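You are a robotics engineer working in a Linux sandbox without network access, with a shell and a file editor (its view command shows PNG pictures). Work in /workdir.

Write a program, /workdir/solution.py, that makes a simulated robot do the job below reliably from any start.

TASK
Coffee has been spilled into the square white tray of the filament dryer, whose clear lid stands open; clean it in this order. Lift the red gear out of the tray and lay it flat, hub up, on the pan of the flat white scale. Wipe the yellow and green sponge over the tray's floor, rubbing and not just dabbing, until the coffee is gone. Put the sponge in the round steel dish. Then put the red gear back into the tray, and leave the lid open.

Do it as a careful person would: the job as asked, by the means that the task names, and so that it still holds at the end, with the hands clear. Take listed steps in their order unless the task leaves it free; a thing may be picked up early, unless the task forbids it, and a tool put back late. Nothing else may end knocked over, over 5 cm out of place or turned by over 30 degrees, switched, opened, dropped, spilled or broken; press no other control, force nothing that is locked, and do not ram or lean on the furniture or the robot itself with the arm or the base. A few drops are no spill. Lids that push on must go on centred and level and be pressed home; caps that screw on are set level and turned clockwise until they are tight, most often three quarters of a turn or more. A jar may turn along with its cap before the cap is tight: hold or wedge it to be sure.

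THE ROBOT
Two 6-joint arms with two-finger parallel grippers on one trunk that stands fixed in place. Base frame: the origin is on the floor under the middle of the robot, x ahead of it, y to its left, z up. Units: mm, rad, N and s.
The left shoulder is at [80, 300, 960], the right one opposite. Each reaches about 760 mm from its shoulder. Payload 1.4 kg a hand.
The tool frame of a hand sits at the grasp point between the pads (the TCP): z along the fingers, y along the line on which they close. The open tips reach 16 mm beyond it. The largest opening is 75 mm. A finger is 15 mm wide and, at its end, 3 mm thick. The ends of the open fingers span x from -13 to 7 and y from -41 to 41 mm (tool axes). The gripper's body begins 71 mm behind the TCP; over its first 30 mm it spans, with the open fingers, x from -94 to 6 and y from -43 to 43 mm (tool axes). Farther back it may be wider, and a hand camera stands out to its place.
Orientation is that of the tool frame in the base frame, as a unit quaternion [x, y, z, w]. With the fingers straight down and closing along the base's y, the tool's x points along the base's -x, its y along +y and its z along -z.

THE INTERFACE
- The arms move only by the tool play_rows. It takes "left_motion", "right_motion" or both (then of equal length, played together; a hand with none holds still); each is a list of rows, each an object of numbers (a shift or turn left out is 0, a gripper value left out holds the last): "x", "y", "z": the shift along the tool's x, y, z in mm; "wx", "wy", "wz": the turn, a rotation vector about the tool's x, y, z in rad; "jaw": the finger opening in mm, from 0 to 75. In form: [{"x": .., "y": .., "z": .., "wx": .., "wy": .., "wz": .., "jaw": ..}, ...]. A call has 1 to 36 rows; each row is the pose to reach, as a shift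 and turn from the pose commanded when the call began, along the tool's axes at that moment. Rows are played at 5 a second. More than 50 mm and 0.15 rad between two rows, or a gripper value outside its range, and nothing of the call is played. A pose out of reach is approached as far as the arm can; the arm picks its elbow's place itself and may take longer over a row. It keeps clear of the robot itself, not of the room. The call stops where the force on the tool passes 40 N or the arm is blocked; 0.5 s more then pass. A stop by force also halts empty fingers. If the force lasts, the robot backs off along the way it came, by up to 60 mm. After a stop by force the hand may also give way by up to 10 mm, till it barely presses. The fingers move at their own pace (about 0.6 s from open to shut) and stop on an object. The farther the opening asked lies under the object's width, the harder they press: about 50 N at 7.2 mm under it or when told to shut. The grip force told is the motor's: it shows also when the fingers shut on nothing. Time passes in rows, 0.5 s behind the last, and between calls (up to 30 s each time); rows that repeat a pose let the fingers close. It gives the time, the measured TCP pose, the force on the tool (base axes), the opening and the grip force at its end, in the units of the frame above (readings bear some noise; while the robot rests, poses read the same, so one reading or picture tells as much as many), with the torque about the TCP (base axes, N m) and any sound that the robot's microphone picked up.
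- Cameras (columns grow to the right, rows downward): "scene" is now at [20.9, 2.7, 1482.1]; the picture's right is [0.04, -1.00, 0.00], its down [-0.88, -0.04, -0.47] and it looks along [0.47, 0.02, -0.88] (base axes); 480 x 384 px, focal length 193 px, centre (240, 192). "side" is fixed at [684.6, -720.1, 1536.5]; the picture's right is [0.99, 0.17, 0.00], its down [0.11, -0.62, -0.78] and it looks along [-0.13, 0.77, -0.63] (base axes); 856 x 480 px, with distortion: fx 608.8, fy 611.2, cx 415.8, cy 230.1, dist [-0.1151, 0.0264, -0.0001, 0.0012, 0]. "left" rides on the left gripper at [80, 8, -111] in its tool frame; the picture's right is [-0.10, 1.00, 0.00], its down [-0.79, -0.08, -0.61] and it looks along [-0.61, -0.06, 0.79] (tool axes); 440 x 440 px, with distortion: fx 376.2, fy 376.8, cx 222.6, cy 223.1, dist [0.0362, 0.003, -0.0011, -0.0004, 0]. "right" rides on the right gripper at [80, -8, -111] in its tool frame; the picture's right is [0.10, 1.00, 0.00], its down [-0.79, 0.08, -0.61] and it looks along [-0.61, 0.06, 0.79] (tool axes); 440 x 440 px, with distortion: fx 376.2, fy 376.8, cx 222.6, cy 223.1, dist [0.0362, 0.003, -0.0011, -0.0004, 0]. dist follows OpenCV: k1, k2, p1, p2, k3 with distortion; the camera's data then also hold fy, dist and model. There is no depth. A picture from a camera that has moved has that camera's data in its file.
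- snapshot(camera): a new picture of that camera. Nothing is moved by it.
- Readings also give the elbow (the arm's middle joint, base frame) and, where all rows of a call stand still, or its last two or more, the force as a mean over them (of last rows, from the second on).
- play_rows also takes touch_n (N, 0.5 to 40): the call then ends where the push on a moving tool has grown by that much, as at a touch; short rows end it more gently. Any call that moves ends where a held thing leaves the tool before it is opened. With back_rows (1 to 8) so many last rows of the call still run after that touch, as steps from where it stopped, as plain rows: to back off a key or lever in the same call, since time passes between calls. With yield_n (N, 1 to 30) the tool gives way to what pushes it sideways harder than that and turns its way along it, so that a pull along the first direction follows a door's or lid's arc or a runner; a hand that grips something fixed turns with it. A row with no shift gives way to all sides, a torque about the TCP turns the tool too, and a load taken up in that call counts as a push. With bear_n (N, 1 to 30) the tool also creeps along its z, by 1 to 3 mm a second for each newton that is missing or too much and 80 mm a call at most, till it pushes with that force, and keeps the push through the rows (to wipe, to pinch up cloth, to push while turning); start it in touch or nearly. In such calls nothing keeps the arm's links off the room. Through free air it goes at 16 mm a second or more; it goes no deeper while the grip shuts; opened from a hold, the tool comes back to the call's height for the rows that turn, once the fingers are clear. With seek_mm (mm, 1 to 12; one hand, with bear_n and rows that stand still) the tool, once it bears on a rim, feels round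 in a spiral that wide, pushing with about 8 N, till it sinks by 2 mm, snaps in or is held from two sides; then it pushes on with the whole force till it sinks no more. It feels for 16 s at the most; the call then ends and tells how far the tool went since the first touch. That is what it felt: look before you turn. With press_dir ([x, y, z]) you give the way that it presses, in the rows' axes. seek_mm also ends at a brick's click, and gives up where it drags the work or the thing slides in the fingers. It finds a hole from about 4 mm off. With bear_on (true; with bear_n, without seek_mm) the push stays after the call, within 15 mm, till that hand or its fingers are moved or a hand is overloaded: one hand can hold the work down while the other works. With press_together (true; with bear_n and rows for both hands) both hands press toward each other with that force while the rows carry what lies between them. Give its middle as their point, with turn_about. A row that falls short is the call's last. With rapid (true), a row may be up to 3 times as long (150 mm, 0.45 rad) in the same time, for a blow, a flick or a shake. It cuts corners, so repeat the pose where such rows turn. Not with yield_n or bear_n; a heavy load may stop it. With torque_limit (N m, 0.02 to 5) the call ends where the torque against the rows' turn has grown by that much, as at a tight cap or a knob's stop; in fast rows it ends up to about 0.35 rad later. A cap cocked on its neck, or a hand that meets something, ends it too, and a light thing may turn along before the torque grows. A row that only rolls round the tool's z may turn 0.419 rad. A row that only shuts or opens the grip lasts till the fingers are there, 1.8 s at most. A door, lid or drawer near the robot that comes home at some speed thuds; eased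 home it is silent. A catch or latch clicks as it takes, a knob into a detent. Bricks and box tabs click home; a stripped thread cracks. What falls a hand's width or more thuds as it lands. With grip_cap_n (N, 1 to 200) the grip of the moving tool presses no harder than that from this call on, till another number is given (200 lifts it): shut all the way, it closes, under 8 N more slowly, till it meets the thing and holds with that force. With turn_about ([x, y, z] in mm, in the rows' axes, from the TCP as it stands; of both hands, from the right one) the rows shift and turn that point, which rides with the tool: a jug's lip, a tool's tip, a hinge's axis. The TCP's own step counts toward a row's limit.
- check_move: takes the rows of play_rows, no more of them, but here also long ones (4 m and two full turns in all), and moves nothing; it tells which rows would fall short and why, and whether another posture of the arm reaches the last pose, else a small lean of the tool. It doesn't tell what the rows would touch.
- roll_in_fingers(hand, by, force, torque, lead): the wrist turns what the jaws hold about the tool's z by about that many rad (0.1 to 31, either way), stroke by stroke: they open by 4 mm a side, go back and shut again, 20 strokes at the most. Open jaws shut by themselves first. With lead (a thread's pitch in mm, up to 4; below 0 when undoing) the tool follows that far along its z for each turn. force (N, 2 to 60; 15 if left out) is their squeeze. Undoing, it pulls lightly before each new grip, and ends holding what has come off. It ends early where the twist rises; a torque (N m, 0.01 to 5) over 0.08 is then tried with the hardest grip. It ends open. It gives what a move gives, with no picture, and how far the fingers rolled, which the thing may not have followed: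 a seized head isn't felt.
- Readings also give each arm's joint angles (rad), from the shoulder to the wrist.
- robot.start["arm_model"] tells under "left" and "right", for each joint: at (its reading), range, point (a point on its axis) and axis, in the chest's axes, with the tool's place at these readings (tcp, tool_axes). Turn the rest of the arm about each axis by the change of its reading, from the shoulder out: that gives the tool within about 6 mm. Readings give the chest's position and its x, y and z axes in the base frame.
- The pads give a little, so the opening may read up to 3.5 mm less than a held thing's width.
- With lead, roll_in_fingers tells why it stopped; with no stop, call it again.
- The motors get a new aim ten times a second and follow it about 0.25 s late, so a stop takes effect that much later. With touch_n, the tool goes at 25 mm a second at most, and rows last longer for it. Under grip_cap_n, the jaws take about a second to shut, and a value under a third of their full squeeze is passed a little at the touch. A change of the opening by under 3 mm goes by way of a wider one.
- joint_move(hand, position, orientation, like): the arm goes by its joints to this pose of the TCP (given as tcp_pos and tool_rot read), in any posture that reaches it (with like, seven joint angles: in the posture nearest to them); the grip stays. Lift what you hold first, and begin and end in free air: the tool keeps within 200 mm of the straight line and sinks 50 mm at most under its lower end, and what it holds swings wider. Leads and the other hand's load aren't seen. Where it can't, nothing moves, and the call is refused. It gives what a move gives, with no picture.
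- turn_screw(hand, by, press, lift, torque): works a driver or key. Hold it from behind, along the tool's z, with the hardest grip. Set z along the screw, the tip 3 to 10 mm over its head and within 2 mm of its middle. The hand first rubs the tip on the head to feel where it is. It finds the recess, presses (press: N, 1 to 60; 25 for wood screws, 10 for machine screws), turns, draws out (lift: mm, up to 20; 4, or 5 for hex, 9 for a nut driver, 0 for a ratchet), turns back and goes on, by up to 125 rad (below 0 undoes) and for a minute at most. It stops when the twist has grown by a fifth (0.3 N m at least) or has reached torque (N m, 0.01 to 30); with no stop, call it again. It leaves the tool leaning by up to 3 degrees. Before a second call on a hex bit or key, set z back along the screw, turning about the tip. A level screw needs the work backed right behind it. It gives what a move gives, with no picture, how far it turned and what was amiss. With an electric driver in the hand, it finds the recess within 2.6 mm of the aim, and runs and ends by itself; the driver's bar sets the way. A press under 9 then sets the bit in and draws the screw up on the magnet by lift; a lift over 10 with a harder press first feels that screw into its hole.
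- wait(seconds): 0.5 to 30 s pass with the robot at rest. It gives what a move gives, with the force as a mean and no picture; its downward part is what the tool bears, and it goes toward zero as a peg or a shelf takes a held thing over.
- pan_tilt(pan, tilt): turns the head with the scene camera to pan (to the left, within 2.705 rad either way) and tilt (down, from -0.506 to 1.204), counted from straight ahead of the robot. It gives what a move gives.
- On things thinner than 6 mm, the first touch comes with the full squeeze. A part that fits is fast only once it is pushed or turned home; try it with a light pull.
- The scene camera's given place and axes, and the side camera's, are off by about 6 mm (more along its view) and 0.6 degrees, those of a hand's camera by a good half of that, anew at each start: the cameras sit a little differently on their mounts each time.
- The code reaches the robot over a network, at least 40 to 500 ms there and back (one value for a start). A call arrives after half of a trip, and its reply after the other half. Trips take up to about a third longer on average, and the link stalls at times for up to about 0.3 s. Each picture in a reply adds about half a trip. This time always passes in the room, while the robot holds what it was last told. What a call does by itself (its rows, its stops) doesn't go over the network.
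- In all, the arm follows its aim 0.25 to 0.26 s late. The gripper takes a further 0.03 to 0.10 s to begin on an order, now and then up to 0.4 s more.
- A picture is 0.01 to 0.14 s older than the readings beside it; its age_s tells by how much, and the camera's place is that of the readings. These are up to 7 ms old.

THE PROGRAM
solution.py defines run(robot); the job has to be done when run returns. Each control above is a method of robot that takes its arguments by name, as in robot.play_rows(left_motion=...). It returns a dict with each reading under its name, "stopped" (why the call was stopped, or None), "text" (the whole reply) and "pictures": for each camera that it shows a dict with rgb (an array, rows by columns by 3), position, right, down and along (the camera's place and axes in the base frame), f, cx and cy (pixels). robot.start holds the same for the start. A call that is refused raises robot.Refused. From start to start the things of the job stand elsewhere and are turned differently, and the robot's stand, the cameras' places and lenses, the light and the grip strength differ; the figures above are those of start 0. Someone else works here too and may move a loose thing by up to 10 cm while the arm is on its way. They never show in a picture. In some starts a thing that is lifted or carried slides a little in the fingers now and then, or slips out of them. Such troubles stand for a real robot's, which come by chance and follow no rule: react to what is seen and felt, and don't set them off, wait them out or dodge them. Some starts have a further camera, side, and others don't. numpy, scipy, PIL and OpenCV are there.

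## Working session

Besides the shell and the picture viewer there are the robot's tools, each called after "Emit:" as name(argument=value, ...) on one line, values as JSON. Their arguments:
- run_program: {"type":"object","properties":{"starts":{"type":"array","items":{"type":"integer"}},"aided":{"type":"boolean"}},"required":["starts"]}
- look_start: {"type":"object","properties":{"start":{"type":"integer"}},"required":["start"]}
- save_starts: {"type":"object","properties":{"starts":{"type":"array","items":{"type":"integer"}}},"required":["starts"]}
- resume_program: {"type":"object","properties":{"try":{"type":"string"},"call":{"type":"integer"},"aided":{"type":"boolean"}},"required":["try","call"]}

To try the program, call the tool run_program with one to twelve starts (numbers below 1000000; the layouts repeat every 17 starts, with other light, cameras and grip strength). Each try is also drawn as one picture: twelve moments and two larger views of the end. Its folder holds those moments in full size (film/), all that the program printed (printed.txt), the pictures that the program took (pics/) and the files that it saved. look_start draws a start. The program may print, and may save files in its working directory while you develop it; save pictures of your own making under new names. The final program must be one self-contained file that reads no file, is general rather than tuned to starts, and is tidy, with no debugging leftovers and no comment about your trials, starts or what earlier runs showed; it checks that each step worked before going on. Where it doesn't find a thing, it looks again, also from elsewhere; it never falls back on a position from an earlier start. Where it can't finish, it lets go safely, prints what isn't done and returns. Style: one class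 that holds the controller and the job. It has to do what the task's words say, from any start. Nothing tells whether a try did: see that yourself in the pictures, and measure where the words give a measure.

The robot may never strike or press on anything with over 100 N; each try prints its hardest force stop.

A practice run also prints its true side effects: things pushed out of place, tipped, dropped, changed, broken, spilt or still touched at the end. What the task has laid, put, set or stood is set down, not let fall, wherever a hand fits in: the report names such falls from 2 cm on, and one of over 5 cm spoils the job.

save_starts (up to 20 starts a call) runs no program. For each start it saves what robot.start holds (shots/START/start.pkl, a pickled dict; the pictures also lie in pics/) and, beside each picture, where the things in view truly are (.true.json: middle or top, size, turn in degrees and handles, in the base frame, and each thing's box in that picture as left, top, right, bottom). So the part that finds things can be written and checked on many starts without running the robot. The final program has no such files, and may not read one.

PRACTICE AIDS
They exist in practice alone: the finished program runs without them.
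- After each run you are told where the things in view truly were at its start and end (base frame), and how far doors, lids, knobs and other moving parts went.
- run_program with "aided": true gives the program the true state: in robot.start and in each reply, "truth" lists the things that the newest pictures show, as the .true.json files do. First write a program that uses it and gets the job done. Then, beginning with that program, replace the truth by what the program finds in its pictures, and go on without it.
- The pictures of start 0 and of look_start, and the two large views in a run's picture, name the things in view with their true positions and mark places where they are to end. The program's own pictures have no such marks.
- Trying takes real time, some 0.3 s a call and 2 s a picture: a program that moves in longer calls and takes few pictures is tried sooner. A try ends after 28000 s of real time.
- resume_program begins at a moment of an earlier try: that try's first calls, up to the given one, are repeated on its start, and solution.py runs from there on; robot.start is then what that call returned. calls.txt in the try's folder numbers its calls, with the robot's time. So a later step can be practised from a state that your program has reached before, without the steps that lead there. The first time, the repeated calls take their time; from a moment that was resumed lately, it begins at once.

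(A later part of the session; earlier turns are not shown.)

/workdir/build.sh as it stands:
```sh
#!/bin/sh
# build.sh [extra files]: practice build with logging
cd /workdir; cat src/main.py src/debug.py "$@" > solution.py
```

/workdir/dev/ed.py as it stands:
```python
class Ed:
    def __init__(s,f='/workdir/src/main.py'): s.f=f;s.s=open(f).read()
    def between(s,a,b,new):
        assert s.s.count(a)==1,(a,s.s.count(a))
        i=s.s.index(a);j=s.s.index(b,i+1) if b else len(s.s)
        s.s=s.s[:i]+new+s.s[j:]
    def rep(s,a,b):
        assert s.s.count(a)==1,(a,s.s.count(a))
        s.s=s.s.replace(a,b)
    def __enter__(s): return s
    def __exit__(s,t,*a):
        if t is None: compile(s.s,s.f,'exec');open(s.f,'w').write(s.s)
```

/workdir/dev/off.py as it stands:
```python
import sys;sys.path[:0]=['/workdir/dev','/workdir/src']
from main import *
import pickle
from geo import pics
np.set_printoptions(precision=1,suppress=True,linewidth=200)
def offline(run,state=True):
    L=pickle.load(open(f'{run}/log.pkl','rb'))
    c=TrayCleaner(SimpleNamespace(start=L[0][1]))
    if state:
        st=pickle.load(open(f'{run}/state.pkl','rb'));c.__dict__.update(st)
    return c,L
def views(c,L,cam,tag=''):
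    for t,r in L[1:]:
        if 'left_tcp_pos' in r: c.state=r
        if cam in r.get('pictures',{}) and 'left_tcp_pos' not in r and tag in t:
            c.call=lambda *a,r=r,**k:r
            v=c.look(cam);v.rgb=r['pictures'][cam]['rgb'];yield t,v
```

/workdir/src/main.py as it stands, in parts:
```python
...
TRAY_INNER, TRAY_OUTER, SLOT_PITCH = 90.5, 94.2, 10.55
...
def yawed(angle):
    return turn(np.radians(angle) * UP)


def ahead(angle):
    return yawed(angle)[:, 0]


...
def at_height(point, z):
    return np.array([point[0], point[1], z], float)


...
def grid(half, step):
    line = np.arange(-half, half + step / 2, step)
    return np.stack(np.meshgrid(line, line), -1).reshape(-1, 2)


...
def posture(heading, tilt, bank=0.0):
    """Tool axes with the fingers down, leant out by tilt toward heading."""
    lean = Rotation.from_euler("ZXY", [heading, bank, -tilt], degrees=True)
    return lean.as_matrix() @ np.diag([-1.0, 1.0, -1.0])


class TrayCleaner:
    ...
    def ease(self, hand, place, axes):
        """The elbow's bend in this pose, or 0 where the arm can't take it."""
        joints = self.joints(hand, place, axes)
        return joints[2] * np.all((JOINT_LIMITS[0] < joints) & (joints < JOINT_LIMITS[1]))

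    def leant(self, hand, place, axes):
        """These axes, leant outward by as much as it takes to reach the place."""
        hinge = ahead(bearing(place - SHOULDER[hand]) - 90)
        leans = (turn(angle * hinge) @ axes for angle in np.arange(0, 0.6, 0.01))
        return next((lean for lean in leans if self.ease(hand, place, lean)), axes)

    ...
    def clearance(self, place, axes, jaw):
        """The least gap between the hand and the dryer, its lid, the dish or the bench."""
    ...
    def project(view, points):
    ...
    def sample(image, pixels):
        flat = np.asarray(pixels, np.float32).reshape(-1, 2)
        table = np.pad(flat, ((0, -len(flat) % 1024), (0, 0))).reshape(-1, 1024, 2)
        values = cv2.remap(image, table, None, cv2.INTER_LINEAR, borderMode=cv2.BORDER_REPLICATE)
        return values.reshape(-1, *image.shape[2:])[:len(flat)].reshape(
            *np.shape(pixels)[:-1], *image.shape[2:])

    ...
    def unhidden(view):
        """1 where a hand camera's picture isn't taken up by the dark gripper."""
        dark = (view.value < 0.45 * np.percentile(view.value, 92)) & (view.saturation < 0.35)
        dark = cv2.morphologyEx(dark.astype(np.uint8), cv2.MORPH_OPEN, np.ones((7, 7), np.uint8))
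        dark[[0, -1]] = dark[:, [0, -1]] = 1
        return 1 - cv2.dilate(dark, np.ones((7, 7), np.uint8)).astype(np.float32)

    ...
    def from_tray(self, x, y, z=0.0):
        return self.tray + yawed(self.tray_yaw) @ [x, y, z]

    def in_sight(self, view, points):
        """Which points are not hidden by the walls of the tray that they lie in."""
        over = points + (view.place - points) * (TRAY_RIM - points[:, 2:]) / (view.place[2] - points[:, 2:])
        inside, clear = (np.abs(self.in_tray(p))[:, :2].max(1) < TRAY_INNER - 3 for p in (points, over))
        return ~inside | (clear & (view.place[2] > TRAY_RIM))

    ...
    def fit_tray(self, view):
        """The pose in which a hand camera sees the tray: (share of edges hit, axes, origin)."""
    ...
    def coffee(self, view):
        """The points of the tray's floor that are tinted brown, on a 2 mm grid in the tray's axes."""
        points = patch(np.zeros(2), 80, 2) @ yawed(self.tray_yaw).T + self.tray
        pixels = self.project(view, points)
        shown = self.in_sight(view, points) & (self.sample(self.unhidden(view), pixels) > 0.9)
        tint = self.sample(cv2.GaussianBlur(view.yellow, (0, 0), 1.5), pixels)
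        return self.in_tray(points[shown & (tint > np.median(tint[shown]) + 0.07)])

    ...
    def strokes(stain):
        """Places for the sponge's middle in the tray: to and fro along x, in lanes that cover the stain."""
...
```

View /workdir/v/a.png

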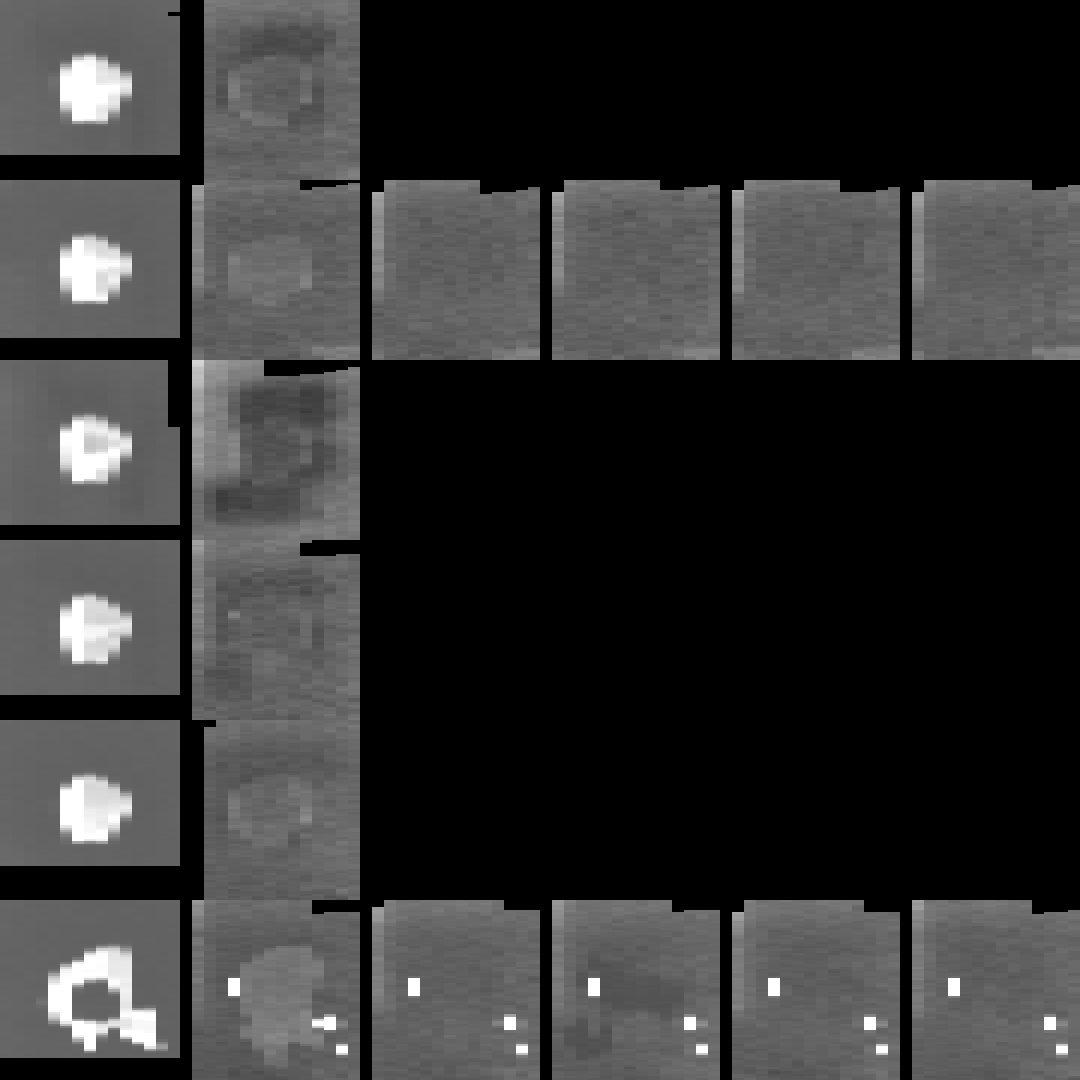

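```bash
cd /workdir; cat > /tmp/e.py <<'EOF'
import sys; sys.path.insert(0,'/workdir/dev')
from ed import Ed
with Ed() as e:
    e.between('    def coffee(self, view):','    # ------------------------------------------------------- handling','''    def coffee(self, view):
        """The points between the floor's dark slots that are tinted brown, in the tray's axes."""
        lands = np.array([[k * SLOT_PITCH + x, y, 0] for k in range(-7, 8) for x in (-1.5, 1.5)
                          for y in range(-78, 79, 2)])
        points = lands @ yawed(self.tray_yaw).T + self.tray
        pixels = self.project(view, points)
        shown = self.in_sight(view, points) & (self.sample(self.unhidden(view), pixels) > 0.9)
        tint = self.sample(cv2.GaussianBlur(view.yellow, (0, 0), 1.2), pixels)
        return lands[shown & (tint > np.median(tint[shown]) + 0.085)]

''')
    e.rep('''    def leant(self, hand, place, axes):
        """These axes, leant outward by as much as it takes to reach the place."""''','''    def leant(self, hand, place, axes, bend=0.0):
        """These axes, leant outward by as much as it takes to reach the place with this bend."""''')
    e.rep('if self.ease(hand, place, lean)), axes)','if self.ease(hand, place, lean) > bend), axes)')
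    e.rep('''        over = at_height(place, height)
        if apart''','''        over = at_height(place, height)
        axes = self.leant(hand, over, axes, 0.5)
        if apart''')
    e.rep('''        places = [self.from_tray(x, y, 23) - back * ahead(heading) for x, y in self.strokes(stain)]
        place = (np.mean(places, 0) + self.from_tray(0, 0, 23) - back * ahead(heading)) / 2
''','''        middle = self.from_tray(0, 0, 23) - back * ahead(heading)

        def with_room(x, y):
            ways = (middle + self.from_tray(x, y - np.sign(y) * less) - self.tray for less in range(0, 34, 3))
            return next((p for p in ways if self.clearance(p, axes, self.state[hand + "_opening"]) > 4), middle)

        places = [with_room(x, y) for x, y in self.strokes(stain)]
        place = (np.mean(places, 0) + middle) / 2
''')
    e.rep('WIPING_FORCE * (0.2 * way','WIPING_FORCE * (0.4 * way')
EOF
python3 /tmp/e.py; cat > /tmp/a.py <<'EOF'
import sys;sys.path[:0]=['/workdir/dev']
from off import *
for run in ['011_start318','011_start311','011_start346','011_start342','011_start343','009_start309','009_start308','009_start306','009_start322']:
    c,L=offline('runs/'+run);o=[run]
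    for cam,tag in (('right','register'),('left','inspect_tray')):
      for t,v in views(c,L,cam,tag):
        sh,ax,oo=c.fit_tray(v);e=yawed(c.tray_yaw)@ax.T
        v.place=c.tray+e@(v.place-oo);v.axes=e@v.axes
        s=c.coffee(v);o+=[len(s)]+([s.min(0)[:2],s.max(0)[:2]] if len(s) else [])
        break
    print(*o)
c,L=offline('runs/011_start346')
h=c.tray_yaw+85
for tilt in (20,35,46,52):
  for back in (8,22):
    print(tilt,back,[round(c.clearance(c.from_tray(x,y,23)-back*ahead(h),posture(h,tilt),48),1) for x,y in ((0,0),(54,0),(-54,0),(0,-34),(54,-34),(-54,-34),(54,34),(-54,34))])
EOF
python3 /tmp/a.py; for s in 311 318 342 343 346; do grep -E "best_pose|set_down [TF]|grip " runs/011_start$s/log.txt | cut -c1-120 | awk '!s[$0]++' | head -14; echo; done | grep -E "best_pose|set_down|^$" | cut -c5-
```

```text
011_start318 293 [-22.6 -28. ] [33.2 32. ] 0
011_start311 301 [-30.2 -28. ] [33.2 32. ] 0
011_start346 298 [-22.6 -28. ] [33.2 32. ] 0
011_start342 293 [-22.6 -28. ] [33.2 30. ] 0
011_start343 298 [-22.6 -28. ] [33.2 32. ] 0
009_start309 457 [-40.7 -54. ] [61.8 40. ] 33 [-33.2 -54. ] [64.8 10. ]
009_start308 299 [-22.6 -28. ] [33.2 32. ]
009_start306 451 [-33.2 -56. ] [43.7 34. ] 0
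009_start322 295 [-22.6 -28. ] [33.2 32. ] 0
20 8 [np.float64(55.0), np.float64(6.8), np.float64(3.6), np.float64(32.8), np.float64(6.8), np.float64(3.6), np.float64(6.8), np.float64(3.6)]
20 22 [np.float64(51.1), np.float64(8.0), np.float64(2.4), np.float64(19.5), np.float64(8.0), np.float64(2.4), np.float64(8.0), np.float64(2.4)]
35 8 [np.float64(46.4), np.float64(6.9), np.float64(3.4), np.float64(23.8), np.float64(6.9), np.float64(3.4), np.float64(6.9), np.float64(3.4)]
35 22 [np.float64(39.7), np.float64(7.9), np.float64(2.2), np.float64(13.3), np.float64(7.9), np.float64(2.2), np.float64(7.9), np.float64(2.2)]
46 8 [np.float64(34.2), np.float64(6.0), np.float64(0.8), np.float64(15.9), np.float64(6.0), np.float64(0.8), np.float64(6.0), np.float64(0.8)]
46 22 [np.float64(29.6), np.float64(7.2), np.float64(0.0), np.float64(7.1), np.float64(7.1), np.float64(0.0), np.float64(7.2), np.float64(0.0)]
52 8 [np.float64(31.0), np.float64(6.1), np.float64(0.7), np.float64(11.4), np.float64(6.1), np.float64(0.7), np.float64(6.1), np.float64(0.7)]
52 22 [np.float64(23.3), np.float64(7.2), np.float64(0.0), np.float64(3.5), np.float64(3.5), np.float64(0.0), np.float64(7.2), np.float64(0.0)]
best_pose 28.00 [592.3,99.8,835.5] head -45.00 tilt 28.00 gap 24.09 bend 0.58
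set_down True rest -1.06
best_pose 3.52 [544.1,-178.6,783.] head -22.81 tilt 46.00 gap 21.80 bend 1.55 337.19 46 21.22 35.16
best_pose 25.38 [758.4,-149.3,807.] head 12.35 tilt 61.00 gap 7.00 bend 0.47
set_down True rest 1.11
best_pose 30.00 [422.8,146.1,804.4] head -45.00 tilt 30.00 gap 84.52 bend 1.87
set_down True rest 0.63

best_pose 16.00 [569.8,131.6,835.8] head -44.00 tilt 16.00 gap 24.86 bend 0.58
set_down True rest 1.06
best_pose 2.40 [495.8,-123.3,783.] head -10.42 tilt 46.00 gap 21.80 bend 1.79 349.58 46 15.78 23.96
best_pose 11.16 [756.6,-134.9,799.3] head 13.55 tilt 58.00 gap 5.73 bend 0.52
set_down True rest -1.80

best_pose 12.00 [487.4,135.9,835.7] head -44.00 tilt 12.00 gap 20.75 bend 1.03
set_down True rest 0.38
best_pose 1.23 [492.2,-207.2,783.] head 30.01 tilt 28.00 gap 68.18 bend 1.57 30.01 28 8.00 12.28
best_pose 2.40 [640.4,-112.7,793.] head 17.73 tilt 36.00 gap 13.14 bend 0.62
set_down True rest -0.82
best_pose 12.00 [316.9,188.3,804.7] head -44.00 tilt 12.00 gap 60.32 bend 2.05
set_down True rest 0.67

best_pose 16.00 [568.1,145.7,835.8] head -47.00 tilt 16.00 gap 24.61 bend 0.57
set_down True rest 0.39
best_pose 2.37 [557.1,-163.3,783.] head 38.29 tilt 43.00 gap 29.65 bend 1.63 38.29 43 8.00 23.70
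best_pose 2.40 [732.8,-124.9,793.2] head 14.59 tilt 50.00 gap 9.68 bend 0.53
set_down True rest 10.78
best_pose 18.00 [397.2,193.2,804.8] head -47.00 tilt 18.00 gap 68.32 bend 1.86
set_down True rest 2.20

best_pose 36.00 [633.7,139.9,834.9] head -45.00 tilt 36.00 gap 19.71 bend 0.57
set_down True rest -2.18
best_pose 3.54 [626.7,-186.2,783.] head -21.05 tilt 46.00 gap 21.80 bend 1.22 338.95 46 22.00 35.41
best_pose 42.42 [771.6,-119.2,814.5] head 14.36 tilt 64.00 gap 7.00 bend 0.43
set_down True rest -0.68
best_pose 38.00 [462.3,190.9,803.7] head -45.00 tilt 38.00 gap 63.36 bend 1.83
set_down True rest -0.95
```

```bash
cd /workdir; cat > /tmp/e.py <<'EOF'
import sys; sys.path.insert(0,'/workdir/dev')
from ed import Ed
with Ed() as e:
    e.between('        def with_room(x, y):','        places = [with_room','''        def with_room(aim):
            cuts = sorted(grid(9, 3) + 9, key=np.linalg.norm)
            ways = (middle + self.from_tray(*(aim - np.sign(aim) * cut)) - self.tray for cut in cuts)
            return next((p for p in ways if self.clearance(p, axes, jaw) > 3), middle)

''')
    e.rep('[with_room(x, y) for x, y in self.strokes(stain)]','[with_room(aim) for aim in self.strokes(stain)]')
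    e.rep('''        middle = self.from_tray(0, 0, 23) - back * ahead(heading)
''','''        middle, jaw = self.from_tray(0, 0, 23) - back * ahead(heading), self.state[hand + "_opening"]
''')
EOF
python3 /tmp/e.py; ./build.sh; grep -n "def rub" -A28 src/main.py
```

```text
948:    def rub(self, stain):
949-        """Press the sponge on the tray's floor and rub it to and fro over the stain."""
950-        hand, held, heading = "right", self.held["right"], self.tray_yaw + 85
951-        back = (held.axes @ held.thing) @ ahead(bearing(held.axes[:, 1]) - 90)
952-        axes = posture(heading, max(held.tilt, self.wiping_tilt(back)))
953-        middle, jaw = self.from_tray(0, 0, 23) - back * ahead(heading), self.state[hand + "_opening"]
954-
955-        def with_room(aim):
956-            cuts = sorted(grid(9, 3) + 9, key=np.linalg.norm)
957-            ways = (middle + self.from_tray(*(aim - np.sign(aim) * cut)) - self.tray for cut in cuts)
958-            return next((p for p in ways if self.clearance(p, axes, jaw) > 3), middle)
959-
960-        places = [with_room(aim) for aim in self.strokes(stain)]
961-        place = (np.mean(places, 0) + middle) / 2
962-        self.sponge = self.tray
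963-        if not (self.carry(hand, place, axes) and self.move(hand, place + 14 * UP, axes, step=18)):
964-            return False
965-        if not self.play(hand, [(place, axes)], step=6, push=-WIPING_FORCE / 2 * UP):
966-            return False
967-        for goal in places + [places[-2], place]:
968-            way = at_height(goal - self.pose(hand)[0], 0)
969-            push = WIPING_FORCE * (0.4 * way / max(np.linalg.norm(way), 10) - UP)
970-            if not (self.holds(hand) and self.play(hand, [(goal, axes)], step=22, push=push)):
971-                return False
972-        return self.play(hand, [(place + 20 * UP, axes)], step=10) and self.holds(hand)
973-
974-    def inspect_tray(self):
975-        """The coffee that the left hand's camera sees on the tray's floor."""
976-        stain = self.coffee(self.register("left", self.tray_yaw, self.tray))
```

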